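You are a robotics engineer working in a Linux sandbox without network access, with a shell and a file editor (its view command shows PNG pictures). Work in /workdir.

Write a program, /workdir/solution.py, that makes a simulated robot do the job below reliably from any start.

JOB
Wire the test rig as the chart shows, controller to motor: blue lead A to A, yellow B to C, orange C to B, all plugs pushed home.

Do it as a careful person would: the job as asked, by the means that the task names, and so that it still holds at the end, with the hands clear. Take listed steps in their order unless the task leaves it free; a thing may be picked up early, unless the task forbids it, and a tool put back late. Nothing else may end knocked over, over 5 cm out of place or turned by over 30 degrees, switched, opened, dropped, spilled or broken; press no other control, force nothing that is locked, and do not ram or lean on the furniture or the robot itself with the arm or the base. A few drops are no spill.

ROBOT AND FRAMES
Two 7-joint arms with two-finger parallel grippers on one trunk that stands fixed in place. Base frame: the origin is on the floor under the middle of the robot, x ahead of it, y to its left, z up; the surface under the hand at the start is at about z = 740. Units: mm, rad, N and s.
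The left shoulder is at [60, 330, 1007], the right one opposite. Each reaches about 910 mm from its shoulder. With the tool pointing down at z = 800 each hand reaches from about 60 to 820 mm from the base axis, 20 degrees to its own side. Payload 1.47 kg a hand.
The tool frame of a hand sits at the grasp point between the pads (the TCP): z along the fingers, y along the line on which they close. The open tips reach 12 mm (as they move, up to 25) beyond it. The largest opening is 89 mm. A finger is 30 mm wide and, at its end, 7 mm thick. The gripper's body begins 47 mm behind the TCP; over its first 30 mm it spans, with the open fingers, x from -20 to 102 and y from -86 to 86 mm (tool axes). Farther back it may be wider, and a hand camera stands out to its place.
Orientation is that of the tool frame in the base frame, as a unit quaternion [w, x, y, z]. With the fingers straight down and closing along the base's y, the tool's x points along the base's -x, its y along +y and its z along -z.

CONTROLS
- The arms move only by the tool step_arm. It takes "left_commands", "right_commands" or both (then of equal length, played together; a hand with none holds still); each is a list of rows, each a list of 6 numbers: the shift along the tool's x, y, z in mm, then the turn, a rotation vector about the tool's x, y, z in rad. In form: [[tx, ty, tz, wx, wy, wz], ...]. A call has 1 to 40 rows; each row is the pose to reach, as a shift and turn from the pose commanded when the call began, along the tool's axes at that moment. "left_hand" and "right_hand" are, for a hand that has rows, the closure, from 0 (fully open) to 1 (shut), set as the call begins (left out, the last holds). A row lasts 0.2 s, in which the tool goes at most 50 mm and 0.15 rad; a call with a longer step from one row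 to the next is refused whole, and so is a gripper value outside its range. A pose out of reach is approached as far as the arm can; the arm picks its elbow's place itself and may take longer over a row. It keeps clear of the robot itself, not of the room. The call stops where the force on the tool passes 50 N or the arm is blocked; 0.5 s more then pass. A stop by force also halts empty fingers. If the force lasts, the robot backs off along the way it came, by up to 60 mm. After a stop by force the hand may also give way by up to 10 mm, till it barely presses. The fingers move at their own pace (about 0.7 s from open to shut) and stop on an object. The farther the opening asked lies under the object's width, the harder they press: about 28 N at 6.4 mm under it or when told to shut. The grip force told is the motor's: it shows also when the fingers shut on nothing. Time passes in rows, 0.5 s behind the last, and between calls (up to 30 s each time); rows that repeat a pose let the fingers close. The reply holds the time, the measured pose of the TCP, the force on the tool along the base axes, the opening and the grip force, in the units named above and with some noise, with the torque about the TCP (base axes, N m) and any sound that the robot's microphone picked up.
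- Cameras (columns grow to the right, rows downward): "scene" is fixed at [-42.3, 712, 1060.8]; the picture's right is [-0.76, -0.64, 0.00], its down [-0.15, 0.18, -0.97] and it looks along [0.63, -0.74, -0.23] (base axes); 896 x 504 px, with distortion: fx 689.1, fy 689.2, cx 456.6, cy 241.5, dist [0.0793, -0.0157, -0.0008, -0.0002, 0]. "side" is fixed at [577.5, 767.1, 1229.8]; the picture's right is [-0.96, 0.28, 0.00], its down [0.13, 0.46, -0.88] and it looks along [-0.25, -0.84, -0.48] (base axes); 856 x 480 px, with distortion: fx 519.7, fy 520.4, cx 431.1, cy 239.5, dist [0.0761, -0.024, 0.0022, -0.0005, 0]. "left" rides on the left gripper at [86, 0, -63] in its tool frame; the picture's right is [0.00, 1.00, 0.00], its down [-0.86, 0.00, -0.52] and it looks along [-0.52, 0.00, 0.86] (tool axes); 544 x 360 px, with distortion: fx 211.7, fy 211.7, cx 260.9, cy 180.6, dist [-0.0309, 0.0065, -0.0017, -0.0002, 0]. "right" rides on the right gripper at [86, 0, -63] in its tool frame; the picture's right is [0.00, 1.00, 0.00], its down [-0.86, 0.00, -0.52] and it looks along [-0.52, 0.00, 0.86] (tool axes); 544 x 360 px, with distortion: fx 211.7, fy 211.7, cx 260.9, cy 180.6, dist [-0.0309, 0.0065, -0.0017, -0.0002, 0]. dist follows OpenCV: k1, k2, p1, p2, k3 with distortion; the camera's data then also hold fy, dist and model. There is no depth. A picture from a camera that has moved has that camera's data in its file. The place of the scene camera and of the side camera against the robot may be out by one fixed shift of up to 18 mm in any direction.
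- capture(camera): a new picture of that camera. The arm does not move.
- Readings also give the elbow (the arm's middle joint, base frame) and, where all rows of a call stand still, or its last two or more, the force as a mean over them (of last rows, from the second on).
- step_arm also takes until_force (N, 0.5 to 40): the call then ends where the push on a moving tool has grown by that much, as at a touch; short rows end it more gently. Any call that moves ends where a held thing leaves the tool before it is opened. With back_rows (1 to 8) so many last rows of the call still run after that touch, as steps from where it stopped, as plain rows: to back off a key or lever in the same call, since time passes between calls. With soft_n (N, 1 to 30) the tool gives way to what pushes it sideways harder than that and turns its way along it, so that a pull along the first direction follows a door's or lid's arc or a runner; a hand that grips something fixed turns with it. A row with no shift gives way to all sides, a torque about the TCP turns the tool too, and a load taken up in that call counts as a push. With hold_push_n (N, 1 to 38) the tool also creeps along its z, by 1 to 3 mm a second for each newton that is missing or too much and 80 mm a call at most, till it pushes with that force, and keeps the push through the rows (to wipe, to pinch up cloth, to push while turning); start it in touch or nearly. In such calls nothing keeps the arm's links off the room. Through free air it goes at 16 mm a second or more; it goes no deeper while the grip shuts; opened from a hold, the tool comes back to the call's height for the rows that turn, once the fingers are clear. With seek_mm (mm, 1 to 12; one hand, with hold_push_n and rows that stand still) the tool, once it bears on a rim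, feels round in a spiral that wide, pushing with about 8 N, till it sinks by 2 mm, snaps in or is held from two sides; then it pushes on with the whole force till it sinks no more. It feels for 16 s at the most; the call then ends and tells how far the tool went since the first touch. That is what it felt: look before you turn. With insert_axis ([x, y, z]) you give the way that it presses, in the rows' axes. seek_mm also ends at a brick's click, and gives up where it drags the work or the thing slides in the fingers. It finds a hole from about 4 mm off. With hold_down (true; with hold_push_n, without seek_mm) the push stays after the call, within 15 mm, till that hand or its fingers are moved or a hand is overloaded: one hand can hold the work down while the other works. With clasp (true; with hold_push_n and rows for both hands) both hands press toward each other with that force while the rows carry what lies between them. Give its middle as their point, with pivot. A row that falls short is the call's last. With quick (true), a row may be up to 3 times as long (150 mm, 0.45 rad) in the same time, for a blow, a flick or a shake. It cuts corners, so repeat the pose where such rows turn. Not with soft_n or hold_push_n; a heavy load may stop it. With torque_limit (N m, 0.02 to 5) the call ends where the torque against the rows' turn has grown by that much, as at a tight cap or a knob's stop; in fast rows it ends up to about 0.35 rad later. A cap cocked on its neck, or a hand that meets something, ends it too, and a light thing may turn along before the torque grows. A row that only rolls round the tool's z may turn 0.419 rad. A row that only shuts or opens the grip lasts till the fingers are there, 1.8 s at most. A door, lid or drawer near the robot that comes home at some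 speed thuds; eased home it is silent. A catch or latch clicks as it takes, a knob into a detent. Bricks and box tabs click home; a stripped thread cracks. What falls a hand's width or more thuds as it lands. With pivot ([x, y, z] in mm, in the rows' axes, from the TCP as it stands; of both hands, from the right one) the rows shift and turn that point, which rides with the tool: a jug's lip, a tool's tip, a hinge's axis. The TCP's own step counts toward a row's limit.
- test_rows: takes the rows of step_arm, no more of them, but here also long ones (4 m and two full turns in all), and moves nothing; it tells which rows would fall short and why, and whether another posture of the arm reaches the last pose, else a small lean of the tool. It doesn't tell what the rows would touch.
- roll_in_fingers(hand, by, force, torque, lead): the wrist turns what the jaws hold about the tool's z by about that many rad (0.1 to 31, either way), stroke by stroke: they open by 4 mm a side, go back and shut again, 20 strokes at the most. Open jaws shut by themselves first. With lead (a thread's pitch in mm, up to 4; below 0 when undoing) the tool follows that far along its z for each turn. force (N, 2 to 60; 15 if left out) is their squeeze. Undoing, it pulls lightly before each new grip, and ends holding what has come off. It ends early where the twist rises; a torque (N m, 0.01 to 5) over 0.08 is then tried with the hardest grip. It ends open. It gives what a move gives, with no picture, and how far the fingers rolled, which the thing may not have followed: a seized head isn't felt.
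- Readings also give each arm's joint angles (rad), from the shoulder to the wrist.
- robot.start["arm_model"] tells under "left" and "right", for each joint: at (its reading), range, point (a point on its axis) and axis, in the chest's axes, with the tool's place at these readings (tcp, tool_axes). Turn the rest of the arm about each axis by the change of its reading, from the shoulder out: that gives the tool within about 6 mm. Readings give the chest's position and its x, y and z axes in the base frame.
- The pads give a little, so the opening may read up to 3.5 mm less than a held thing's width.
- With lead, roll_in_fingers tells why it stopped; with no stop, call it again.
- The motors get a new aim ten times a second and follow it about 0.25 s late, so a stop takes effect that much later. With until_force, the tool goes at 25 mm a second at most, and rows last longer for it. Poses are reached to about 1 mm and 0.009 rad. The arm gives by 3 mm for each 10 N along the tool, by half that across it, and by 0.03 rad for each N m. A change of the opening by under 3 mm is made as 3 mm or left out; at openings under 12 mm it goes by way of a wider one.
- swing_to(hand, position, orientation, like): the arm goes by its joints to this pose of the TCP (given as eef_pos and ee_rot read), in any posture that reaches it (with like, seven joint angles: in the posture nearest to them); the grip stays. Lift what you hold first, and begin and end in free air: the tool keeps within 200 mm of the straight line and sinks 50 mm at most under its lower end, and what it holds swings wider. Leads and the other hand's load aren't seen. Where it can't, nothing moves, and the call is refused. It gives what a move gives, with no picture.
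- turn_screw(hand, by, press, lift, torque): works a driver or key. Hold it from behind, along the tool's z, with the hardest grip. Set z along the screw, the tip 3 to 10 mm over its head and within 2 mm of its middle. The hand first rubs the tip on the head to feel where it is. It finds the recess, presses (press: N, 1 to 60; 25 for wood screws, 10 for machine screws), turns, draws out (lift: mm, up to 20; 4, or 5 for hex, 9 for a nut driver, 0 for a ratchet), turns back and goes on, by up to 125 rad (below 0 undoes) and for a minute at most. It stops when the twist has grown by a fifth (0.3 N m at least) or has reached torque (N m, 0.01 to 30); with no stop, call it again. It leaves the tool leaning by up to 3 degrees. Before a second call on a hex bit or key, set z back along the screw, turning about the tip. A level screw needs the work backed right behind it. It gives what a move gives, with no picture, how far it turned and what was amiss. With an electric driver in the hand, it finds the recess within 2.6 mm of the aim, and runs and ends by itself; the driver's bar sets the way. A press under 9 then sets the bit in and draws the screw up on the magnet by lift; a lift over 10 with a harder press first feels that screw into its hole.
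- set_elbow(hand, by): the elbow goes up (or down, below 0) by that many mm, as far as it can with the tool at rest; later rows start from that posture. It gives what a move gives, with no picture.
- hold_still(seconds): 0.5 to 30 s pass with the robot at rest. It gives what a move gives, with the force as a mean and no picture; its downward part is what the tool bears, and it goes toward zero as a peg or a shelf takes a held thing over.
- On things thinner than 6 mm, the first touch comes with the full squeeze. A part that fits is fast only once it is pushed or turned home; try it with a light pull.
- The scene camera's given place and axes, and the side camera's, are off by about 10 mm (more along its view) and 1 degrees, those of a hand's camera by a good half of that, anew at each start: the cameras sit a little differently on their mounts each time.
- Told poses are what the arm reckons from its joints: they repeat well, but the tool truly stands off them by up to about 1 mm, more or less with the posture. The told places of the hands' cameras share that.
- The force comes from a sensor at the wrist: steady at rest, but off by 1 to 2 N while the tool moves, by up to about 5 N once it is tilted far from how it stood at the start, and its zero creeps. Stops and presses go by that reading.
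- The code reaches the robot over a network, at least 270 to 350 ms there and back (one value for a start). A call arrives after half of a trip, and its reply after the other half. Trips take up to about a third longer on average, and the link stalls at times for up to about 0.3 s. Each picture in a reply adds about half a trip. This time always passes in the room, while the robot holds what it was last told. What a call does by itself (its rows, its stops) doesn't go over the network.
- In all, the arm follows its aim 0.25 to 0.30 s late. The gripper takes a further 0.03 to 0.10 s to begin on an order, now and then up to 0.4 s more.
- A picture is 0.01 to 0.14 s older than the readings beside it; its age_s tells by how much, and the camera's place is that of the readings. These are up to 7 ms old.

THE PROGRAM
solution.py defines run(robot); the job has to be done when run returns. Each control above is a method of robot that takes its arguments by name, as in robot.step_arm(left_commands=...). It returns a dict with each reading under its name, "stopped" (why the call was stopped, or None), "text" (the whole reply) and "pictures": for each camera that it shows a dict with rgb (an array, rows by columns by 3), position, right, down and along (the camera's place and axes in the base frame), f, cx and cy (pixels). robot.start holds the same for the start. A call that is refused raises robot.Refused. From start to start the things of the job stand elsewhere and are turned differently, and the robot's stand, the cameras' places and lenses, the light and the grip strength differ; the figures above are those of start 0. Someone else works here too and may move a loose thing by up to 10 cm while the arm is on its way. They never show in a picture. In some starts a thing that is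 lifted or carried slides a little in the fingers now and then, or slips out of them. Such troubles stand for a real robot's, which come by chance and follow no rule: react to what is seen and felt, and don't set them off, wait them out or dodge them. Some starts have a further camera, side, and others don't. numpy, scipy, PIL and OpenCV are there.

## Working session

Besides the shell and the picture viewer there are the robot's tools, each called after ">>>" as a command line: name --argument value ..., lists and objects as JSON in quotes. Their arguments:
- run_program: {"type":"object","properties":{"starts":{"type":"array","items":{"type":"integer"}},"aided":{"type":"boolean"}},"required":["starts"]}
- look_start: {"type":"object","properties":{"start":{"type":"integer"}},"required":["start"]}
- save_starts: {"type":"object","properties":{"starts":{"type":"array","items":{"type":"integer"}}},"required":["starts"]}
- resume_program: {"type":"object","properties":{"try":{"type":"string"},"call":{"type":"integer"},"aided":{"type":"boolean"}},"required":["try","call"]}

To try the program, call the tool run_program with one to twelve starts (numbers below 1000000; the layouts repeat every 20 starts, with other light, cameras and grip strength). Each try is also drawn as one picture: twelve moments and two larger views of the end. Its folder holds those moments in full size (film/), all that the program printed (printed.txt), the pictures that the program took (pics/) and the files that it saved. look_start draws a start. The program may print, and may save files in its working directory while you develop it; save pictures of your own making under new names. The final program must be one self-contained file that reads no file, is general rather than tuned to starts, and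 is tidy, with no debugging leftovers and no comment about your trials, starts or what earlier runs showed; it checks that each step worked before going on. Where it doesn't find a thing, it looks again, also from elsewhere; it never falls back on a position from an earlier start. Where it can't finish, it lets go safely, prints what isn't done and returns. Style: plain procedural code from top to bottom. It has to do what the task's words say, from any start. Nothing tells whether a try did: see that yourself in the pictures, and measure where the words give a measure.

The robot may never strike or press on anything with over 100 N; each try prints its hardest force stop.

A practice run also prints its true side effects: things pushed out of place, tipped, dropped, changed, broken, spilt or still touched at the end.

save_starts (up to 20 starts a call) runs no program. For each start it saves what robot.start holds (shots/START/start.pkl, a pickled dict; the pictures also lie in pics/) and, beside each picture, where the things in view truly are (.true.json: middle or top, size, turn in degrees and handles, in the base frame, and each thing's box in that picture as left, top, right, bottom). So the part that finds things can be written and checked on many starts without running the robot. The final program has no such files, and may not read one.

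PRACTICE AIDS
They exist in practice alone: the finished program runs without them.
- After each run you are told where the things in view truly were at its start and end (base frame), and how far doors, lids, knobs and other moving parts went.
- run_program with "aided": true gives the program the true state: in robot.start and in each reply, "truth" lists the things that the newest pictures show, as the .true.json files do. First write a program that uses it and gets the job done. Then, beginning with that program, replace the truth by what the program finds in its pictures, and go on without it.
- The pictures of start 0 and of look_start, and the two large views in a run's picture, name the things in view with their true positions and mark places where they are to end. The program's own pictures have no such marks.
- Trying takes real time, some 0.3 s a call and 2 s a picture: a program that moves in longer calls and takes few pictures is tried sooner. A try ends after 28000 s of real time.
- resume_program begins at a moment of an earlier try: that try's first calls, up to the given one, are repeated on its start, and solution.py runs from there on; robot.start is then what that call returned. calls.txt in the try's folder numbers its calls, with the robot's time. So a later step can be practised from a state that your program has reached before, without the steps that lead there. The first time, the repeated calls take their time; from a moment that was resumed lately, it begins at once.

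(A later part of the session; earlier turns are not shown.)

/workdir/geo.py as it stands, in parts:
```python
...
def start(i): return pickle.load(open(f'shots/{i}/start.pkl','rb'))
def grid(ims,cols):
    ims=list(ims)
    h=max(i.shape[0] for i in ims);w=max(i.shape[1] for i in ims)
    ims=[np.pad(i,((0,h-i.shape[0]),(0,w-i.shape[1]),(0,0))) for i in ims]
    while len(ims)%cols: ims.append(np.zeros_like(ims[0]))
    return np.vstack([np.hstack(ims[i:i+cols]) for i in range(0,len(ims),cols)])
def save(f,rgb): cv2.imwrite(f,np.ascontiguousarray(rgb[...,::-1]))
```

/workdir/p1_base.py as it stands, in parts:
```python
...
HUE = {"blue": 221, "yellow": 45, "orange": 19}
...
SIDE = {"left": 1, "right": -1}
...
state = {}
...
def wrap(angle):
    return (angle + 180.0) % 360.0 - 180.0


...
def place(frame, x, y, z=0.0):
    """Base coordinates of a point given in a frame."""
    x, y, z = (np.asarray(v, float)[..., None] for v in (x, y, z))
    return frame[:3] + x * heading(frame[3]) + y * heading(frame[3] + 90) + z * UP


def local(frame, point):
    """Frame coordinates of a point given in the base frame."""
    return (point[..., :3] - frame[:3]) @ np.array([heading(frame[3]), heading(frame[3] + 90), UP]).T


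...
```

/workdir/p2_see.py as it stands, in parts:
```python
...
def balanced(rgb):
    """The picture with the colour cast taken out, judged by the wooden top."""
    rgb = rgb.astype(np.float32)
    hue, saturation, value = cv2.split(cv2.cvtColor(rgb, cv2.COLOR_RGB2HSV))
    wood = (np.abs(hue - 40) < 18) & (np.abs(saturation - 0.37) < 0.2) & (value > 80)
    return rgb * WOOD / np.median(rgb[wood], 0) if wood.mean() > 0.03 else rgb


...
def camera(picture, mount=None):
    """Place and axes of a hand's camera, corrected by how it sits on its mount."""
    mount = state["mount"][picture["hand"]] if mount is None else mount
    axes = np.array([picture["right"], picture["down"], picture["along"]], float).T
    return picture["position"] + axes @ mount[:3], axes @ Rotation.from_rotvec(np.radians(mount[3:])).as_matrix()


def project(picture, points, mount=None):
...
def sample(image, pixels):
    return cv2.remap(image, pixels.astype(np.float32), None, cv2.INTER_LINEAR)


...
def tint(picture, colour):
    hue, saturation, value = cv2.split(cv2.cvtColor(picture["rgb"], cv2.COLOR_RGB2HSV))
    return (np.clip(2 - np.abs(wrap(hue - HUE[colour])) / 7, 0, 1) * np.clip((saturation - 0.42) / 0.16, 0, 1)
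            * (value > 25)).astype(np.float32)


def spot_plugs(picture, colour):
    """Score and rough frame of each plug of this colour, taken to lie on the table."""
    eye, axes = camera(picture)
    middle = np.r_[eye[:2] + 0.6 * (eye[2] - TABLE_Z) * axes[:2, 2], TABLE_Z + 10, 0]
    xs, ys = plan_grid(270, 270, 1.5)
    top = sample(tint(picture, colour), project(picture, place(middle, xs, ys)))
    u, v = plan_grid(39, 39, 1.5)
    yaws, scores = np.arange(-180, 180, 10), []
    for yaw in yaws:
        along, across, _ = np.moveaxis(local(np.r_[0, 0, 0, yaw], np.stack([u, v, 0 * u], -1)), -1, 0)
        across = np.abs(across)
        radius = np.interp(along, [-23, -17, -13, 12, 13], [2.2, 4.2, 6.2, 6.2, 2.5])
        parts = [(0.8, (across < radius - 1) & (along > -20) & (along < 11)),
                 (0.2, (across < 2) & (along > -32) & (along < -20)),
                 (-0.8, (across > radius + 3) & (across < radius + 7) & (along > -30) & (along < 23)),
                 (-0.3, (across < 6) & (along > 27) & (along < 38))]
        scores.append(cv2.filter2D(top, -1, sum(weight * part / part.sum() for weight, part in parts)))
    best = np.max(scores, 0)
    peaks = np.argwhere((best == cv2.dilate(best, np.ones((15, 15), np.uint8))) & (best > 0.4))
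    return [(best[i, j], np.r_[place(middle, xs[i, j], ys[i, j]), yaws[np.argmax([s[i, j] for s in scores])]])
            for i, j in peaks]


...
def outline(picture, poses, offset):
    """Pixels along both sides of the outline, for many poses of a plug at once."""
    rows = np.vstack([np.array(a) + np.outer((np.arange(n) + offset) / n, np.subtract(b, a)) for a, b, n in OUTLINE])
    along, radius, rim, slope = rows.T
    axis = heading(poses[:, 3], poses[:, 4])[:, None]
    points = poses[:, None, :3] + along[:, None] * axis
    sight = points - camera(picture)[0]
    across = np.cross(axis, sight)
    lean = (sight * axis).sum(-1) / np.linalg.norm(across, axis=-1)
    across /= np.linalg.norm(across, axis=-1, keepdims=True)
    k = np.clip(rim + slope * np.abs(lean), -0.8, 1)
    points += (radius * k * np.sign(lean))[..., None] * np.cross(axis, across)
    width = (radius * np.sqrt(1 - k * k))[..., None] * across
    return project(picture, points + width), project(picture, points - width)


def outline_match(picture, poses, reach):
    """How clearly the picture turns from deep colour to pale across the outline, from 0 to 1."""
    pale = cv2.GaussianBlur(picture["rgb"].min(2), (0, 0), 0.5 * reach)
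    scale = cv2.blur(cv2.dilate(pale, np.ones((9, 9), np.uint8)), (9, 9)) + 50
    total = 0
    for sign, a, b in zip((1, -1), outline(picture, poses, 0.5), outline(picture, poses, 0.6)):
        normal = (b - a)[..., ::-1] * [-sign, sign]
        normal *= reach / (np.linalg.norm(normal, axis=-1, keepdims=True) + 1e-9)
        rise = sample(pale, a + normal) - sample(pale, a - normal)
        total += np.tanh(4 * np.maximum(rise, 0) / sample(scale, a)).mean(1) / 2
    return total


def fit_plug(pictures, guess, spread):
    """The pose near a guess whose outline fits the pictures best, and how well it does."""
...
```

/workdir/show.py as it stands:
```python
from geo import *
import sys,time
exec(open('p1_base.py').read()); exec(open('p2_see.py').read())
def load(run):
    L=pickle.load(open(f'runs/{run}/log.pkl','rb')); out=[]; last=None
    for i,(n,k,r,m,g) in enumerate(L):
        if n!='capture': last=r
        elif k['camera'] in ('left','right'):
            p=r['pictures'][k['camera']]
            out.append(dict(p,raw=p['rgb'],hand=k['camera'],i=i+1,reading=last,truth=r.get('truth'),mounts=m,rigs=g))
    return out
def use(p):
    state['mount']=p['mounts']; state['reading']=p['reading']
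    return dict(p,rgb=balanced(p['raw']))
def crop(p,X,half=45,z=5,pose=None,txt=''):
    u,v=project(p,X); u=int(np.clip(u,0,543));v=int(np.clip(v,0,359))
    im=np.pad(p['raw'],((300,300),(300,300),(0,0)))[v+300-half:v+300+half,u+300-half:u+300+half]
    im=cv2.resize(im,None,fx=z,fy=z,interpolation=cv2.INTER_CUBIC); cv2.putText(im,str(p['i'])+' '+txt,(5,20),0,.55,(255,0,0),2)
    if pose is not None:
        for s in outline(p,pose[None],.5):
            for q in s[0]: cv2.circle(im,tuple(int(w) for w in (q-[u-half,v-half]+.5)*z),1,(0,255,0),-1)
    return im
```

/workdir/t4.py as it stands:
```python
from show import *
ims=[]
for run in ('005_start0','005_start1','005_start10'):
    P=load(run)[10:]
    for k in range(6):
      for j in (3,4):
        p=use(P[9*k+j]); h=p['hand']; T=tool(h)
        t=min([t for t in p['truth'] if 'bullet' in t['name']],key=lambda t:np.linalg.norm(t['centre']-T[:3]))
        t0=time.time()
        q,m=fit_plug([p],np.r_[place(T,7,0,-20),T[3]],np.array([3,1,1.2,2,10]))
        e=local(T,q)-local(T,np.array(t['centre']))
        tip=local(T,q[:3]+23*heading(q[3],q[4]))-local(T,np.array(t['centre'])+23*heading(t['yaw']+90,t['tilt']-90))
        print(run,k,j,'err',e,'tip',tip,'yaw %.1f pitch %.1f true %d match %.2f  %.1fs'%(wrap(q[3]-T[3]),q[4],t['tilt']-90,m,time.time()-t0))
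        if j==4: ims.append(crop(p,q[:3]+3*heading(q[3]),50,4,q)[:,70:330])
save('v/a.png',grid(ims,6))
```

```bash
cd /workdir && cat > t6.py <<'E'
from show import *
def check(p,truth,tag,tol):
    out=''
    for col in HUE:
        T=[t for t in truth if t['name']==col+' bullet plug']
        S=spot_plugs(p,col); used=set()
        for t in T:
            c=np.array(t['centre']); uv=project(p,c)
            if c[2]>760 or not(15<uv[0]<529 and 15<uv[1]<345) or np.abs(c-camera(p)[0])[:2].max()>260: continue
            m=[(k,s) for k,s in enumerate(S) if np.linalg.norm(s[1][:2]-c[:2])<tol]
            if m:
                k,s=m[0]; used.add(k); dy=wrap(s[1][3]-t['yaw']-90)
                out+=' %s%.2f(%.0f,%.0f%s)'%(col[0],s[0],np.linalg.norm(s[1][:2]-c[:2]),dy,'!!' if abs(dy)>20 else '')
            else: out+=' %s-MISS%s'%(col[0],uv.astype(int))
        for k,s in enumerate(S):
            if k not in used:
                near=min([np.linalg.norm(project(p,np.array(t['centre']))-project(p,s[1][:3])) for t in T] or [999])
                if near>20: out+=' %s-FALSE%.2f%s'%(col[0],s[0],project(p,s[1][:3]).astype(int))
    print(tag,out)
if __name__=='__main__':
  for run in ('005_start0','005_start1','005_start10'):
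    P=load(run)[10:]
    for k in range(6):
      for j in (0,1):
        p=use(P[9*k+j]); check(p,p['truth'],f'{run} {k} {j}',10)
  state['mount']={h:np.zeros(6) for h in SIDE}
  for i in range(20):
    s=start(i)
    for h in ('left','right'):
        p=dict(s['pictures'][h],hand=h); p['rgb']=balanced(p['rgb'])
        tr=json.load(open(glob.glob(f'shots/{i}/pics/*{h}.true.json')[0]))
        tr=tr if isinstance(tr,list) else tr.get('things',tr)
        check(p,tr,f'{i} {h}',20)
E
time python t6.py
```

```text
005_start0 0 0  b0.98(2,0) b0.98(3,-1) b-FALSE0.48[302 132] b-FALSE0.53[341 140] b-FALSE0.56[343 159] b-FALSE0.55[296 169] b-FALSE0.55[297 184] y0.98(0,0) y1.00(2,-1) y-FALSE0.45[259 121] y-FALSE0.42[209 137] y-FALSE0.43[216 158] y-FALSE0.49[258 165] y-FALSE0.49[217 176] y-FALSE0.49[254 177] y-FALSE0.48[218 186]
005_start0 0 1  b0.99(4,0) b0.99(4,-1) b-FALSE0.51[263 261] b-FALSE0.54[269 274] b-FALSE0.60[246 301] y0.96(5,0) y0.99(2,-1) y-FALSE0.58[102 238] y-FALSE0.55[167 260] y-FALSE0.58[117 263] y-FALSE0.54[171 278] y-FALSE0.53[170 288] y-FALSE0.62[137 297]
005_start0 1 0  b0.98(4,3) y-FALSE0.48[35 90] y-FALSE0.61[  9 119] y-FALSE0.54[ 61 127] y-FALSE0.59[ 40 167] y-FALSE0.57[ 77 167]
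005_start0 1 1  b0.95(3,3) b-FALSE0.68[376 274] b-FALSE0.43[289 299] b-FALSE0.41[270 294] y-FALSE0.55[163  34] y-FALSE0.62[39 37] y-FALSE0.54[131 110] y-FALSE0.59[39 81] y-FALSE0.55[115 128] y-FALSE0.56[ 36 113]
005_start0 2 0  y0.99(1,0) y0.99(2,-1) y-FALSE0.43[209 126] y-FALSE0.47[259 135] y-FALSE0.44[216 159] y-FALSE0.48[258 165] y-FALSE0.49[217 176] y-FALSE0.50[254 177] y-FALSE0.49[218 186]
005_start0 2 1  b-FALSE0.82[509 291] y1.00(1,0) y1.00(2,-1) y-FALSE0.51[269 248] y-FALSE0.49[266 277] y-FALSE0.50[261 286] y-FALSE0.53[247 301]
005_start0 3 0  y0.99(4,6) y-FALSE0.62[290 160] y-FALSE0.58[287 184] y-FALSE0.76[209 199] y-FALSE0.72[288 208] y-FALSE0.60[244 215] y-FALSE0.69[285 220] y-FALSE0.64[259 227]
005_start0 3 1  b-FALSE0.68[376 280] y0.97(3,-4) y-FALSE0.60[413 286] y-FALSE0.92[379 295] y-FALSE0.62[262 265] y-FALSE0.87[293 306] y-FALSE0.63[255 279]
005_start0 4 0  y-FALSE0.68[ 32 173] o0.99(3,1) o1.00(2,1) o-FALSE0.46[293 111] o-FALSE0.46[301 147] o-FALSE0.54[344 148] o-FALSE0.52[301 168] o-FALSE0.53[333 176]
005_start0 4 1  o1.00(3,1) o0.99(2,1) o-FALSE0.46[259 238] o-FALSE0.45[262 263] o-FALSE0.49[262 287] o-FALSE0.49[272 301]
005_start0 5 0  y-FALSE0.73[ 77 143] y-FALSE0.76[126 182] y-FALSE0.69[216 182] y-FALSE0.62[166 203] y-FALSE0.77[182 212] o0.96(3,0) o-FALSE0.58[232 163] o-FALSE0.59[232 190] o-FALSE0.64[312 197] o-FALSE0.65[228 209] o-FALSE0.61[289 208] o-FALSE0.66[271 220] o-FALSE0.69[258 224] o-FALSE0.73[245 228]
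005_start0 5 1  b-FALSE0.73[126 322] y-FALSE0.84[153 293] o0.99(4,0) o-FALSE0.66[ 61 293] o-FALSE0.91[154 309] o-FALSE0.50[262 255] o-FALSE0.55[270 280] o-FALSE0.80[235 317]
005_start1 0 0  b0.99(3,-2) b0.99(5,-2) b-FALSE0.48[319 143] b-FALSE0.53[269 158] b-FALSE0.53[315 161] b-FALSE0.53[307 170] b-FALSE0.52[266 172] y0.99(4,-2) y-FALSE0.43[191 139]
005_start1 0 1  b0.98(1,-2) b0.98(1,-2) b-FALSE0.54[265 269] b-FALSE0.53[258 287] b-FALSE0.55[240 293] y0.96(3,-2) y0.99(1,-2) y-FALSE0.54[110 230] y-FALSE0.51[155 227] y-FALSE0.54[125 256] y-FALSE0.51[170 250] y-FALSE0.53[134 278] y-FALSE0.50[177 280] y-FALSE0.52[151 294]
005_start1 1 0  b0.85(2,-1) y-FALSE0.52[36 70] y-FALSE0.53[ 51 111] y-FALSE0.43[ 10 120] y-FALSE0.53[ 54 139]
005_start1 1 1  b0.89(3,-1) b-FALSE0.47[370 270] y-FALSE0.53[175  17] y-FALSE0.52[144  42] y-FALSE0.41[32 10]
005_start1 2 0  y0.99(4,-2) y-FALSE0.41[250 102] y-FALSE0.42[191 139]
005_start1 2 1  b-FALSE0.72[535 246] y0.99(2,-2) y0.99(1,-2) y-FALSE0.46[264 231] y-FALSE0.46[264 244] y-FALSE0.43[261 274]
005_start1 3 0  y0.87(4,1) y-FALSE0.64[286 163] y-FALSE0.62[211 191] y-FALSE0.68[288 198] y-FALSE0.64[242 211] y-FALSE0.64[252 219] y-FALSE0.58[282 224] y-FALSE0.60[268 227]
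005_start1 3 1  b-FALSE0.47[371 265] y1.00(3,1) y-FALSE0.62[407 270] y-FALSE0.90[363 284] y-FALSE0.62[260 261] y-FALSE0.62[257 273] y-FALSE0.80[289 301]
005_start1 4 0  y-FALSE0.69[ 56 143] y-FALSE0.69[ 34 166] o0.96(4,-5) o0.98(3,-6) o-FALSE0.51[361  88] o-FALSE0.48[307 133] o-FALSE0.53[349 138] o-FALSE0.53[299 152] o-FALSE0.54[339 158] o-FALSE0.51[329 175]
005_start1 4 1  o0.95(1,-5) o0.98(2,4) o-FALSE0.47[262 241] o-FALSE0.48[266 257] o-FALSE0.51[261 275] o-FALSE0.49[261 284] o-FALSE0.51[298 290] o-FALSE0.52[280 294]
005_start1 5 0  b-FALSE0.41[167 161] y-FALSE0.65[268 124] y-FALSE0.72[ 99 137] y-FALSE0.68[139 155] y-FALSE0.65[223 155] y-FALSE0.54[181 164] y-FALSE0.72[203 178] o0.97(5,-3) o-FALSE0.60[240 142] o-FALSE0.65[236 169] o-FALSE0.62[318 186] o-FALSE0.61[305 190] o-FALSE0.61[223 201] o-FALSE0.75[253 209]
005_start1 5 1  b-FALSE0.62[125 310] y-FALSE0.57[ 40 261] y-FALSE0.80[130 269] y-FALSE0.76[150 279] o0.99(1,-3) o-FALSE0.45[ 23 268] o-FALSE0.63[109 284] o-FALSE0.95[153 290] o-FALSE0.78[239 304] o-FALSE0.59[264 280]
005_start10 0 0  b-FALSE0.63[289  16] b-FALSE0.48[250  73] b-FALSE0.49[265  97] b-FALSE0.55[328 115] b-FALSE0.54[285 144] b-FALSE0.49[314 156] y0.99(3,4) y0.98(3,3) y-FALSE0.45[167 118] y-FALSE0.44[240 143] y-FALSE0.45[247 161] y-FALSE0.45[207 173]
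005_start10 0 1  b0.96(3,4) b0.96(4,3) b-FALSE0.46[265 266] b-FALSE0.50[270 286] b-FALSE0.59[253 304] y0.90(2,-6) y0.98(4,3) y-FALSE0.52[170 254] y-FALSE0.54[112 243] y-FALSE0.50[178 277] y-FALSE0.52[127 270] y-FALSE0.50[179 290] y-FALSE0.46[170 304] y-FALSE0.56[142 297]
005_start10 1 0  b0.93(4,1) y-FALSE0.56[ 19 115] y-FALSE0.51[ 58 149] y-FALSE0.57[ 21 160] y-FALSE0.55[ 69 164] y-FALSE0.52[ 43 179] y-FALSE0.54[ 82 181]
005_start10 1 1  b0.96(2,1) b-FALSE0.67[418 277] b-FALSE0.69[370 292] b-FALSE0.42[289 306] y-FALSE0.54[169  27] y-FALSE0.53[157  73] y-FALSE0.54[63 29] y-FALSE0.52[142 103] y-FALSE0.54[71 70]
005_start10 2 0  b-FALSE0.55[488 163] b-FALSE0.60[448 209] y0.99(3,4) y0.98(3,3) y-FALSE0.44[182 139] y-FALSE0.44[241 143] y-FALSE0.46[247 161] y-FALSE0.45[208 173]
005_start10 2 1  y0.98(1,4) y0.98(1,3) y-FALSE0.48[268 289] y-FALSE0.54[250 306]
005_start10 3 0  b0.94(2,0) b-FALSE0.49[273 210] y0.95(4,0) y-FALSE0.64[301 147] y-FALSE0.59[305 176] y-FALSE0.82[244 206] y-FALSE0.66[311 210] y-FALSE0.65[281 220] y-FALSE0.64[298 221]
005_start10 3 1  b-FALSE0.67[387 294] b-FALSE0.69[369 294] b-FALSE0.50[277 292] y1.00(3,0) y-FALSE0.58[433 303] y-FALSE0.95[374 311] y-FALSE0.62[269 274] y-FALSE0.82[293 317] y-FALSE0.63[262 295]
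005_start10 4 0  o0.96(2,-4) o0.96(2,-5) o-FALSE0.48[354 124] o-FALSE0.43[297 131] o-FALSE0.46[310 144] o-FALSE0.49[359 145] o-FALSE0.48[361 163] o-FALSE0.48[319 166]
005_start10 4 1  o0.97(3,-4) o0.98(4,-5) o-FALSE0.43[260 253] o-FALSE0.46[266 267] o-FALSE0.47[261 286] o-FALSE0.46[277 304]
005_start10 5 0  b0.80(1,1) y0.99(3,6) y-FALSE0.69[106 156] y-FALSE0.68[161 175] y-FALSE0.67[138 185] y-FALSE0.65[123 202] y-FALSE0.57[145 211] o1.00(3,-1) o0.95(3,3) o-FALSE0.57[243 154] o-FALSE0.58[243 171] o-FALSE0.60[320 182] o-FALSE0.58[241 186] o-FALSE0.60[304 192] o-FALSE0.60[237 202] o-FALSE0.65[270 216] o-FALSE0.63[241 218] o-FALSE0.67[257 221]
005_start10 5 1  b0.85(2,1) b-FALSE0.87[ 10 222] b-FALSE0.53[ 81 269] b-FALSE0.54[ 97 276] y0.95(3,6) y-FALSE0.85[ 92 258] y-FALSE0.75[161 267] y-FALSE0.76[119 268] y-FALSE0.72[116 291] y-FALSE0.57[140 293] o-MISS[263 190] o-MISS[411 251] o-FALSE0.76[265 210] o-FALSE0.58[262 262] o-FALSE0.86[342 276] o-FALSE0.60[253 285] o-FALSE0.74[285 302] o-FALSE0.70[266 303]
0 left  b0.97(4,0) b0.97(2,-1) b-FALSE0.47[252 237] b-FALSE0.49[253 224] b-FALSE0.43[253 215] b-FALSE0.49[248 207] b-FALSE0.42[318 113] b-FALSE0.43[323 103] b-FALSE0.41[291  99] b-FALSE0.42[294  91] b-FALSE0.44[323  90] b-FALSE0.45[295  78] b-FALSE0.45[323  77] y0.94(3,0) y0.93(2,-1) y-FALSE0.78[177 228] y-FALSE0.67[190 228] y-FALSE0.82[225 226] y-FALSE0.65[206 226] o-FALSE0.44[135 185]
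0 right  y-FALSE0.82[289 235] y-FALSE0.83[295 234] y-FALSE0.71[319 234] y-FALSE0.73[353 233] y-FALSE0.67[336 232] y-FALSE0.73[348 231] y-FALSE0.61[371 230] o0.98(2,1) o0.98(3,1) o-FALSE0.43[332 191] o-FALSE0.55[309 190] o-FALSE0.44[174 101] o-FALSE0.47[145  98] o-FALSE0.47[144  90] o-FALSE0.52[168  84] o-FALSE0.48[142  76]
1 left  b0.90(5,-2) b0.91(6,-2) y0.78(7,-2) o-FALSE0.42[154 190]
1 right  o0.94(7,-5) o0.93(7,-6) o-FALSE0.43[325 191] o-FALSE0.47[298 191] o-FALSE0.43[333 190]
2 left  b0.98(4,1) b0.97(4,0) b-FALSE0.43[247 126] b-FALSE0.42[268 119] b-FALSE0.47[238 113] b-FALSE0.48[259 100] b-FALSE0.44[234  98] b-FALSE0.49[252  91] b-FALSE0.43[241  90] y0.93(7,1) y0.92(5,0) y-FALSE0.49[360 230]
2 right  b-FALSE0.56[326 239] b-FALSE0.47[310 237] o0.94(4,2) o0.96(3,2) o-FALSE0.42[332 213] o-FALSE0.43[292 211] o-FALSE0.45[164 144] o-FALSE0.43[186 132]
3 left  b0.93(8,-3) b0.95(10,-3) b-FALSE0.41[290  98] b-FALSE0.44[270  77] b-FALSE0.42[285  76] y0.89(9,-3) y0.87(11,-3)
3 right  y-FALSE0.41[266 140] o0.97(5,-2) o0.96(7,-2) o-FALSE0.43[125  86]
4 left  b0.92(15,-4) b0.92(16,-4) y0.84(19,6) y0.81(19,-4) y-FALSE0.42[156 169] y-FALSE0.51[169 167]
4 right  y-FALSE0.63[280 232] y-FALSE0.55[310 230] y-FALSE0.60[358 230] y-FALSE0.59[337 229] y-FALSE0.56[373 228] o0.89(8,-1) o0.88(7,-1)
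5 left  b0.93(8,4) b0.93(7,4) b-FALSE0.51[170 233] b-FALSE0.49[233 230] b-FALSE0.49[214 229] b-FALSE0.50[246 229] b-FALSE0.52[240 229] b-FALSE0.41[320 144] b-FALSE0.43[292 130] y0.96(13,4) y0.96(11,4) y-FALSE0.42[150 164] o-FALSE0.46[153 207]
5 right  b-FALSE0.69[318 245] b-FALSE0.61[337 245] b-FALSE0.61[352 244] b-FALSE0.76[367 242] o0.99(2,-1) o0.99(2,-1) o-FALSE0.47[160 137] o-FALSE0.45[130 134] o-FALSE0.45[126 126] o-FALSE0.46[158 124] o-FALSE0.51[162 107] o-FALSE0.49[128 105] o-FALSE0.50[132  96] o-FALSE0.50[137  84]
6 left  b0.97(3,3) b0.96(2,2) b-FALSE0.40[336 110] b-FALSE0.43[337 100] b-FALSE0.42[308  98] b-FALSE0.43[341  92] y0.94(3,3) y0.94(6,2) y-FALSE0.77[151 240] y-FALSE0.62[203 240] y-FALSE0.68[182 240]
6 right  y-FALSE0.62[259 230] y-FALSE0.55[273 229] y-FALSE0.61[266 229] y-FALSE0.45[304 228] y-FALSE0.61[332 227] y-FALSE0.62[362 226] o0.93(10,4) o0.94(9,4) o-FALSE0.40[288 168] o-FALSE0.41[149  80] o-FALSE0.41[158  60]
7 left  b0.94(9,-1) b0.94(8,-1) y0.88(11,-1) y0.87(10,-1)
7 right  y-FALSE0.41[303 199] o-FALSE0.56[333 235] o-FALSE0.56[317 235] o-FALSE0.70[305 235] o-FALSE0.70[300 235]
8 left  b0.90(3,4) b0.90(3,4) y0.84(5,4) y0.82(5,4)
8 right  b-FALSE0.47[286 241] b-FALSE0.41[284 221] b-FALSE0.42[286 213] y-FALSE0.70[371 241] y-FALSE0.74[236 238] y-FALSE0.72[371 236] y-FALSE0.83[240 230] y-FALSE0.70[301 230] y-FALSE0.84[247 230] y-FALSE0.70[271 229] y-FALSE0.87[364 228] y-FALSE0.69[312 228] y-FALSE0.54[284 137] y-FALSE0.50[324 135] o0.97(11,3) o0.97(10,3) o-FALSE0.42[296 190] o-FALSE0.41[321 188] o-FALSE0.52[138 132] o-FALSE0.44[169 125] o-FALSE0.50[140  96] o-FALSE0.49[172  94] o-FALSE0.51[144  85] o-FALSE0.50[150  73]
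9 left  b0.96(5,-2) b0.96(3,-2) b-FALSE0.43[278 153] b-FALSE0.49[275 140] b-FALSE0.51[303 134] b-FALSE0.49[302 124] y0.93(7,-2) y0.88(6,-2)
9 right  b-FALSE0.73[364 245] b-FALSE0.73[348 244] y-FALSE0.40[306 152] o0.96(4,4) o0.95(5,-6) o-FALSE0.44[169 171] o-FALSE0.40[182 145] o-FALSE0.48[139 132] o-FALSE0.49[130 111] o-FALSE0.47[155 106]
10 left  b-FALSE0.42[245 181] b-FALSE0.41[268 174] b-FALSE0.40[246 171]
10 right  y-FALSE0.43[292 197]
11 left  y0.89(6,-3)
11 right  y-FALSE0.41[152 218] y-FALSE0.41[145 218] y-FALSE0.45[314 174] y-FALSE0.43[284 173] o0.97(6,-1) o0.95(6,-1)
12 left  b0.96(4,-2) b0.98(3,-3) b-FALSE0.44[281 142] b-FALSE0.43[257 139] b-FALSE0.46[256 125] b-FALSE0.47[285 124] b-FALSE0.46[258 118] b-FALSE0.46[287 115] b-FALSE0.46[259 111] b-FALSE0.44[276 103] y0.90(3,-2) y0.89(4,-3)
12 right  y-FALSE0.46[316 165] o0.94(8,1) o0.93(9,1)
13 left  b0.98(6,2) b0.99(7,2) b-FALSE0.47[184 245] b-FALSE0.48[183 239] b-FALSE0.44[184 231] b-FALSE0.43[185 224] b-FALSE0.42[188 218] b-FALSE0.43[137 209] b-FALSE0.43[183 208] b-FALSE0.49[292 129] b-FALSE0.49[292 118] b-FALSE0.46[264 113] b-FALSE0.53[260  98] b-FALSE0.53[292  91] y0.97(9,2) y0.94(9,2) y-FALSE0.77[145 229]
13 right  y-FALSE0.74[238 244] y-FALSE0.72[246 243] y-FALSE0.61[298 242] y-FALSE0.59[326 241] y-FALSE0.58[277 241] y-FALSE0.73[339 240] y-FALSE0.59[309 240] o0.96(5,-4) o0.99(5,-4) o-FALSE0.41[128  84] o-FALSE0.45[95 81] o-FALSE0.45[94 64]
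14 left  b0.97(12,-2) b0.98(10,-2) b-FALSE0.41[258 232] b-FALSE0.42[308 132] b-FALSE0.49[339 124] b-FALSE0.47[316 113] b-FALSE0.47[344 111] y0.92(12,-2) y0.92(13,-2) y-FALSE0.45[149 172]
14 right  b-FALSE0.47[325 235] b-FALSE0.45[323 220] b-FALSE0.50[375 212] b-FALSE0.50[346 210] b-FALSE0.48[365 210] b-FALSE0.50[352 210] b-FALSE0.58[326 210] b-FALSE0.54[334 209] y-FALSE0.69[370 230] y-FALSE0.72[338 229] y-FALSE0.69[316 227] y-FALSE0.67[299 226] y-FALSE0.87[280 226] o0.98(8,-2) o0.99(7,-2) o-FALSE0.53[154 109] o-FALSE0.40[182 101] o-FALSE0.53[156  96] o-FALSE0.41[178  87]
15 left  b0.96(4,-3) b0.96(3,-3) b-FALSE0.47[148 233] b-FALSE0.54[150 227] b-FALSE0.49[301 108] b-FALSE0.45[333 103] b-FALSE0.48[333  88] b-FALSE0.44[310  84] b-FALSE0.41[323  81] y0.91(2,7) y0.89(1,7)
15 right  y-FALSE0.73[346 231] y-FALSE0.61[282 232] y-FALSE0.62[332 228] y-FALSE0.68[283 225] y-FALSE0.65[313 224] y-FALSE0.80[287 219] o0.97(3,-3) o0.97(6,-3) o-FALSE0.40[317 180] o-FALSE0.49[168  98] o-FALSE0.46[171  80]
16 left  b0.96(5,5) b0.95(6,5) b-FALSE0.44[285 122] b-FALSE0.45[261 109] b-FALSE0.46[299  93] b-FALSE0.49[264  85] b-FALSE0.44[302  77] b-FALSE0.47[266  75] y0.90(3,5) y0.90(3,5) y-FALSE0.63[146 249] y-FALSE0.83[144 235]
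16 right  b-FALSE0.42[310 231] b-FALSE0.50[296 231] b-FALSE0.52[288 231] y-FALSE0.46[302 149] y-FALSE0.48[266 149] o0.96(13,3) o0.96(13,2) o-FALSE0.41[287 203] o-FALSE0.40[270 203] o-FALSE0.43[126 134] o-FALSE0.41[152 128] o-FALSE0.48[122 122] o-FALSE0.46[146 112] o-FALSE0.49[119 104] o-FALSE0.45[143 103]
17 left  b0.94(1,5) b0.92(1,5) b-FALSE0.51[199 242] b-FALSE0.44[202 225] b-FALSE0.48[198 216] b-FALSE0.43[191 216] b-FALSE0.41[165 213] b-FALSE0.42[157 212] b-FALSE0.50[137 209] b-FALSE0.42[239  89] b-FALSE0.41[268  86] b-FALSE0.49[234  66] b-FALSE0.41[270  63] b-FALSE0.48[232  53] b-FALSE0.45[266  39] y0.83(4,-5) y0.72(4,5) y-FALSE0.56[171 242] y-FALSE0.69[173 236] y-FALSE0.52[140 231]
17 right  y-FALSE0.41[365 227] y-FALSE0.41[344 226] y-FALSE0.46[317 224] y-FALSE0.61[285 224] o0.97(12,-2) o0.98(14,-2) o-FALSE0.47[316 180] o-FALSE0.45[302 180] o-FALSE0.46[294 178]
18 left  b0.99(6,1) b0.99(5,0) b-FALSE0.63[248 237] b-FALSE0.62[242 236] b-FALSE0.51[226 235] b-FALSE0.52[217 234] b-FALSE0.52[208 233] b-FALSE0.65[179 230] b-FALSE0.50[304 143] b-FALSE0.53[319 100] b-FALSE0.54[289  96] b-FALSE0.54[291  87] y0.96(7,1) y0.95(8,0)
18 right  y-FALSE0.42[312 154] y-FALSE0.45[284 150] o0.95(8,-2) o0.95(10,-2) o-FALSE0.47[293 198] o-FALSE0.52[273 195] o-FALSE0.40[117 129]
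19 left  b0.98(7,1) b0.99(6,1) b-FALSE0.48[313 130] b-FALSE0.50[314 123] b-FALSE0.51[288 122] y0.92(8,1) y0.92(7,1)
19 right  o0.93(8,-4) o0.94(8,-4)
real	0m58.551s
user	0m58.540s
sys	0m0.359s
```

```bash
cd /workdir && python - <<'E'
s=open('p2_see.py').read()
s=s.replace('''        parts = [(0.8, (across < radius - 1) & (along > -20) & (along < 11)),
                 (0.2, (across < 2) & (along > -32) & (along < -20)),
                 (-0.8, (across > radius + 3) & (across < radius + 7) & (along > -30) & (along < 23)),
                 (-0.3, (across < 6) & (along > 27) & (along < 38))]''','''        parts = [(0.85, (across < radius - 0.7) & (along > -20) & (along < 11)),
                 (0.15, (across < 2) & (along > -32) & (along < -20)),
                 (-0.8, (across > radius + 3) & (across < radius + 7) & (along > -30) & (along < 23)),
                 (-0.4, (across < 4) & (along > 27) & (along < 38))]''')
s=s.replace('''(best > 0.4))
    return [(best[i, j], np.r_[place(middle, xs[i, j], ys[i, j]), yaws[np.argmax([s[i, j] for s in scores])]])
            for i, j in peaks]''','''(best > 0.6))
    peaks = sorted(peaks, key=lambda peak: -best[tuple(peak)])[:6]
    return [(best[i, j], np.r_[place(middle, xs[i, j], ys[i, j]), yaws[np.argmax([s[i, j] for s in scores])]])
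            for i, j in peaks]''')
open('p2_see.py','w').write(s)
E
cat > t6.py <<'E'
from show import *
tp=[];fp=[]
for run in ('005_start0','005_start1','005_start10'):
    P=load(run)[10:]
    for k in range(6):
      for j in (0,1,8):
        p=use(P[9*k+j])
        for col in HUE:
          T=[t for t in p['truth'] if t['name']==col+' bullet plug']
          for sc,f in spot_plugs(p,col):
            q,m=fit_plug([p],f,np.array([3,3,3,6,3]))
            near=[t for t in T if np.linalg.norm(project(p,np.array(t['centre']))-project(p,f[:3]))<15]
            if near and near[0]['centre'][2]<760: tp.append((sc,m,*local(q,np.array(near[0]['centre'])),wrap(q[3]-near[0]['yaw']-90),j))
            elif not near: fp.append((sc,m,j,k))
tp=np.array(tp);fp=np.array(fp)
print(len(tp),'lowest match\n',tp[np.argsort(tp[:,1])[:10]],'\nsd',tp.std(0),'mean',tp.mean(0))
print(len(fp),'highest false\n',fp[np.argsort(-fp[:,1])[:8]])
E
time python t6.py
```

```text
99 lowest match
 [[ 0.89  0.35 -1.2  -0.4   0.12  3.75  8.  ]
 [ 0.99  0.36 -1.83  4.61 -5.63  0.37  1.  ]
 [ 0.99  0.38  0.05  0.42  3.53  1.32  0.  ]
 [ 0.98  0.38  1.48 -1.06  3.83 -5.24  0.  ]
 [ 0.99  0.38 -0.43  3.67  0.18  0.59  1.  ]
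 [ 0.97  0.39 -4.12  2.35 -2.81  5.98  8.  ]
 [ 0.99  0.39  0.34  0.59  2.18  1.21  0.  ]
 [ 0.95  0.39  1.83  0.07  1.36 -1.52  8.  ]
 [ 0.96  0.39 -0.23  5.25 -0.56 -3.18  8.  ]
 [ 0.99  0.39  5.07  4.61  1.47 -6.63  1.  ]] 
sd [ 0.08   nan  6.46  5.26  4.59 24.38  3.21] mean [ 0.94   nan -2.08  0.41  1.46 -0.64  2.22]
147 highest false
 [[0.77 0.64 8.   5.  ]
 [0.73 0.61 1.   5.  ]
 [0.66 0.61 1.   5.  ]
 [0.61 0.59 0.   3.  ]
 [0.82 0.56 1.   5.  ]
 [0.72 0.56 8.   5.  ]
 [0.73 0.53 8.   5.  ]
 [0.65 0.51 8.   4.  ]]<string>:165: RuntimeWarning: invalid value encountered in divide
<string>:165: RuntimeWarning: divide by zero encountered in divide

real	2m29.235s
user	2m29.139s
sys	0m0.235s
```

```bash
cd /workdir && python - <<'E'
s=open('p2_see.py').read()
a=s.index('def outline_match')
s=s[:a]+'''def paleness(picture, held):
    """An image that is low on a plug and about 1 higher beside it."""
    least, most = picture["rgb"].min(2), picture["rgb"].max(2)
    if held:
        return 2 * least / (cv2.blur(cv2.dilate(least, np.ones((9, 9), np.uint8)), (15, 15)) + 50)
    return np.clip(((least + 4) / (most + 4) - 0.38) / 0.22, 0, 1)


def outline_match(picture, pale, poses, reach):
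    """How clearly the picture turns pale across the outline, from 0 to 1."""
    pale = cv2.GaussianBlur(pale, (0, 0), 0.5 * reach)
    total = 0
    for sign, a, b in zip((1, -1), outline(picture, poses, 0.5), outline(picture, poses, 0.6)):
        normal = (b - a)[..., ::-1] * [-sign, sign]
        normal *= reach / (np.linalg.norm(normal, axis=-1, keepdims=True) + 1e-9)
        rise = sample(pale, a + normal) - sample(pale, a - normal)
        total += np.tanh(2 * np.maximum(rise, 0)).mean(1) / 2
    return total


def fit_plug(pictures, guess, spread, held=False):
    """The pose near a guess whose outline fits the pictures best, and how well it does."""
    random = np.random.default_rng(0)
    views = [(picture, paleness(picture, held)) for picture in pictures]
    mean, covariance = np.zeros(5), np.eye(5)
    for reach in (4, 3, 3, 2.5, 2, 2, 1.5, 1.5, 1.2, 1.2, 1, 1):
        draws = random.multivariate_normal(mean, covariance, 800)
        offsets = draws * spread
        poses = np.c_[place(guess, *offsets.T[:3]), guess[3] + offsets[:, 3], offsets[:, 4]]
        match = np.mean([outline_match(picture, pale, poses, reach) for picture, pale in views], 0)
        best = np.argsort(match - 0.004 * (draws ** 2).sum(1))[-50:]
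        mean, covariance = draws[best].mean(0), 1.5 * np.cov(draws[best].T)
    return poses[best].mean(0), match[best].mean()


'''
s=s.replace("    across = np.cross(axis, sight)\n    lean","    across = np.cross(axis, sight) + 1e-9\n    lean")
open('p2_see.py','w').write(s)
E
sed -i 's/np.array(\[3,1,1.2,2,10\]))/np.array([3,1,1.2,2,10]),True)/' t4.py
cat >> t6.py <<'E'
bad=tp[(np.abs(tp[:,2:4]).max(1)>4)|(np.abs(tp[:,5])>6)]; print('bad\n',bad)
E
(python t4.py | awk '$3==4' > /tmp/t4.txt &) ; time python t6.py; cat /tmp/t4.txt
```

```text
99 lowest match
 [[  0.9    0.21   5.21  -3.11   5.69   1.29   0.  ]
 [  0.85   0.24   8.16  -0.83   6.    -0.06   0.  ]
 [  0.85   0.24   7.74  -0.77   6.56  -0.47   0.  ]
 [  0.96   0.35   4.38  -5.71   6.3   -9.96   0.  ]
 [  0.82   0.39   0.93   0.6   -2.02   0.9    8.  ]
 [  0.62   0.41   5.21  -6.86  -4.14 175.13   0.  ]
 [  0.79   0.43   1.53   1.17   0.26  -2.78   0.  ]
 [  0.84   0.44   2.52  -0.2   -0.8    1.17   8.  ]
 [  0.93   0.45   2.42  -1.13   7.55   3.29   0.  ]
 [  0.84   0.47   1.32   0.36  -0.62   2.44   1.  ]] 
sd [ 0.08  0.15  2.9   3.16  3.83 24.05  3.21] mean [ 0.94  0.72  1.11 -0.49  1.1   3.44  2.22]
147 highest false
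 [[0.66 0.66 8.   5.  ]
 [0.71 0.58 1.   1.  ]
 [0.69 0.58 1.   5.  ]
 [0.63 0.57 8.   3.  ]
 [0.64 0.57 8.   4.  ]
 [0.77 0.56 8.   5.  ]
 [0.71 0.55 8.   2.  ]
 [0.67 0.55 1.   1.  ]]
bad
 [[  0.95   0.74   2.74  -4.23   3.64  -4.16   8.  ]
 [  0.9    0.21   5.21  -3.11   5.69   1.29   0.  ]
 [  0.92   0.79   0.35  -5.11   3.67   6.84   8.  ]
 [  0.82   0.74   0.44  -5.26  -4.9   -5.04   8.  ]
 [  0.96   0.78  -0.04  -4.09  -5.61  -3.35   0.  ]
 [  0.85   0.24   8.16  -0.83   6.    -0.06   0.  ]
 [  0.86   0.58  -0.1   -5.72   8.48  -2.56   8.  ]
 [  0.96   0.35   4.38  -5.71   6.3   -9.96   0.  ]
 [  0.85   0.24   7.74  -0.77   6.56  -0.47   0.  ]
 [  0.69   0.59   2.58   9.19  -5.24   7.78   8.  ]
 [  0.87   0.63   1.56   5.98  -4.75   7.76   0.  ]
 [  0.77   0.81   4.92 -10.23  -6.8   -3.7    8.  ]
 [  0.97   0.8    3.35  -5.63  -4.92  -3.39   0.  ]
 [  0.97   0.65  -3.88   0.01  -4.6   -6.19   8.  ]
 [  0.93   0.73   1.41  -6.55   6.01  -6.12   8.  ]
 [  0.94   0.72  -0.31  -5.59   6.73   4.73   0.  ]
 [  0.72   0.81   3.16   9.46  -6.98   2.61   8.  ]
 [  0.95   0.79   1.95   4.66  -5.32   2.57   0.  ]
 [  0.88   0.68 -15.04   5.5   -3.05 162.97   1.  ]
 [  0.96   0.91   5.24   3.32   2.94   2.03   8.  ]
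 [  0.62   0.41   5.21  -6.86  -4.14 175.13   0.  ]
 [  0.98   0.59   9.44   1.65   3.19   0.28   8.  ]
 [  0.84   0.82   1.3   -4.87  -5.04  -5.16   8.  ]
 [  0.96   0.81   0.9   -4.07  -6.07  -3.27   0.  ]
 [  0.95   0.72  -5.12   0.76  -3.98   3.6    1.  ]
 [  0.73   0.78  -0.73  -8.98  -5.78  12.73   1.  ]
 [  0.89   0.58   1.99   2.16   3.27   6.65   8.  ]
 [  0.89   0.77  -2.14  -1.23  -2.74  12.3    8.  ]
 [  0.81   0.8    0.9   -6.21  -5.41  -5.93   8.  ]]
005_start0 0 4 err [-1.91 -1.15 -0.88] tip [-1.91 -1.01 -0.67] yaw -0.1 pitch 0.5 true 0 match 0.73  0.2s
005_start0 1 4 err [-1.92 -0.92 -0.42] tip [-1.92 -1.08 -0.27] yaw 0.0 pitch 1.4 true 1 match 0.71  0.2s
005_start0 2 4 err [-1.94 -1.22 -0.5 ] tip [-1.99 -1.22  0.41] yaw 0.3 pitch 4.3 true 2 match 0.64  0.2s
005_start0 3 4 err [-2.15 -0.92 -1.21] tip [-2.15 -0.57 -1.22] yaw 0.4 pitch -0.0 true 0 match 0.71  0.2s
005_start0 4 4 err [-0.4  -1.78  0.03] tip [-0.49 -1.8   2.15] yaw -0.3 pitch 5.3 true 0 match 0.54  0.2s
005_start0 5 4 err [-0.78 -1.67 -0.81] tip [-0.95 -1.58  1.98] yaw -0.3 pitch 7.0 true 0 match 0.43  0.2s
005_start1 0 4 err [ 0.16 -1.09 -0.75] tip [ 0.12 -1.11  0.63] yaw 0.2 pitch 3.4 true 0 match 0.66  0.2s
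005_start1 1 4 err [ 1.31 -1.92 -0.8 ] tip [ 1.28 -1.7  -0.27] yaw 0.1 pitch 4.3 true 3 match 0.65  0.2s
005_start1 2 4 err [ 1.31 -1.48 -0.88] tip [ 1.3  -1.48 -0.29] yaw 0.2 pitch 1.5 true 0 match 0.67  0.2s
005_start1 3 4 err [-0.8  -1.33 -2.68] tip [-0.79 -0.93 -2.73] yaw 0.1 pitch 4.9 true 5 match 0.72  0.2s
005_start1 4 4 err [-0.21  0.58 -0.97] tip [-0.21  0.65 -0.4 ] yaw -0.2 pitch 1.4 true 0 match 0.67  0.2s
005_start1 5 4 err [-1.07  0.83 -1.42] tip [-1.07  1.23 -0.85] yaw 0.5 pitch 1.4 true 0 match 0.63  0.2s
005_start10 0 4 err [-1.67 -0.02 -1.22] tip [-1.67 -0.1  -1.12] yaw -0.2 pitch 0.3 true 0 match 0.66  0.2s
005_start10 1 4 err [-3.6  -0.49 -2.92] tip [-3.39 -1.16 -3.76] yaw 0.4 pitch 11.8 true 14 match 0.61  0.2s
005_start10 2 4 err [-0.23  0.49 -0.72] tip [-0.24  0.74 -0.28] yaw 0.3 pitch 1.1 true 0 match 0.67  0.2s
005_start10 3 4 err [-1.11 -0.52 -0.56] tip [-1.11 -0.28 -0.31] yaw 0.2 pitch 0.6 true 0 match 0.69  0.2s
005_start10 4 4 err [ 0.41 -0.62  0.19] tip [ 0.68 -0.44 -0.63] yaw 0.2 pitch 16.8 true 19 match 0.62  0.2s
005_start10 5 4 err [-5.01 -1.33 -5.71] tip [-4.93 -0.91 -7.15] yaw 0.8 pitch 1.4 true 5 match 0.52  0.2s
real	1m45.920s
user	1m45.583s
sys	0m0.314s
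```

```bash
cd /workdir && python - <<'E'
s=open('p2_see.py').read()
a=s.index('def paleness'); b=s.index('def outline_match')
s=s[:a]+'''def paleness(picture, colour, held):
    """An image that is low on a plug and its gold pin, and about 1 higher beside them."""
    if not held:
        return 1 - np.maximum(tint(picture, colour), tint(picture, "yellow"))
    least = picture["rgb"].min(2)
    return 2 * least / (cv2.blur(cv2.dilate(least, np.ones((9, 9), np.uint8)), (15, 15)) + 50)


'''+s[b:]
s=s.replace("def fit_plug(pictures, guess, spread, held=False)","def fit_plug(pictures, colour, guess, spread, held=False)").replace("paleness(picture, held))","paleness(picture, colour, held))")
open('p2_see.py','w').write(s)
E
cat > t6.py <<'E'
from show import *
import multiprocessing as mp
cv2.setNumThreads(1)
def job(a):
  run,k=a; tp=[];fp=[]
  P=load(run)[10:]
  for j in (0,1,8):
        p=use(P[9*k+j])
        for col in HUE:
          T=[t for t in p['truth'] if t['name']==col+' bullet plug']
          for sc,f in spot_plugs(p,col):
            q,m=fit_plug([p],col,f,np.array([3,3,2,6,3]))
            near=[t for t in T if np.linalg.norm(project(p,np.array(t['centre']))-project(p,f[:3]))<15]
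            im=crop(p,q[:3],48,3,q,'%s %.2f %.2f'%(col[0],sc,m))
            if near and near[0]['centre'][2]<760: tp.append((m,sc,im))
            elif not near: fp.append((m,sc,im))
  return tp,fp
R=mp.Pool(2).map(job,[(r,k) for r in ('005_start0','005_start1','005_start10') for k in range(6)])
tp=sorted(sum([r[0] for r in R],[]),key=lambda t:t[0]); fp=sorted(sum([r[1] for r in R],[]),key=lambda t:-t[0])
print(np.percentile([t[0] for t in tp],[5,25,50,75]))
save('v/a.png',grid([t[2] for t in tp[:10]+fp[:10]],5))
E
time OMP_NUM_THREADS=1 python t6.py
```

```text
[0.4  0.67 0.76 0.83]
real	1m1.378s
user	1m43.528s
sys	0m0.567s
```

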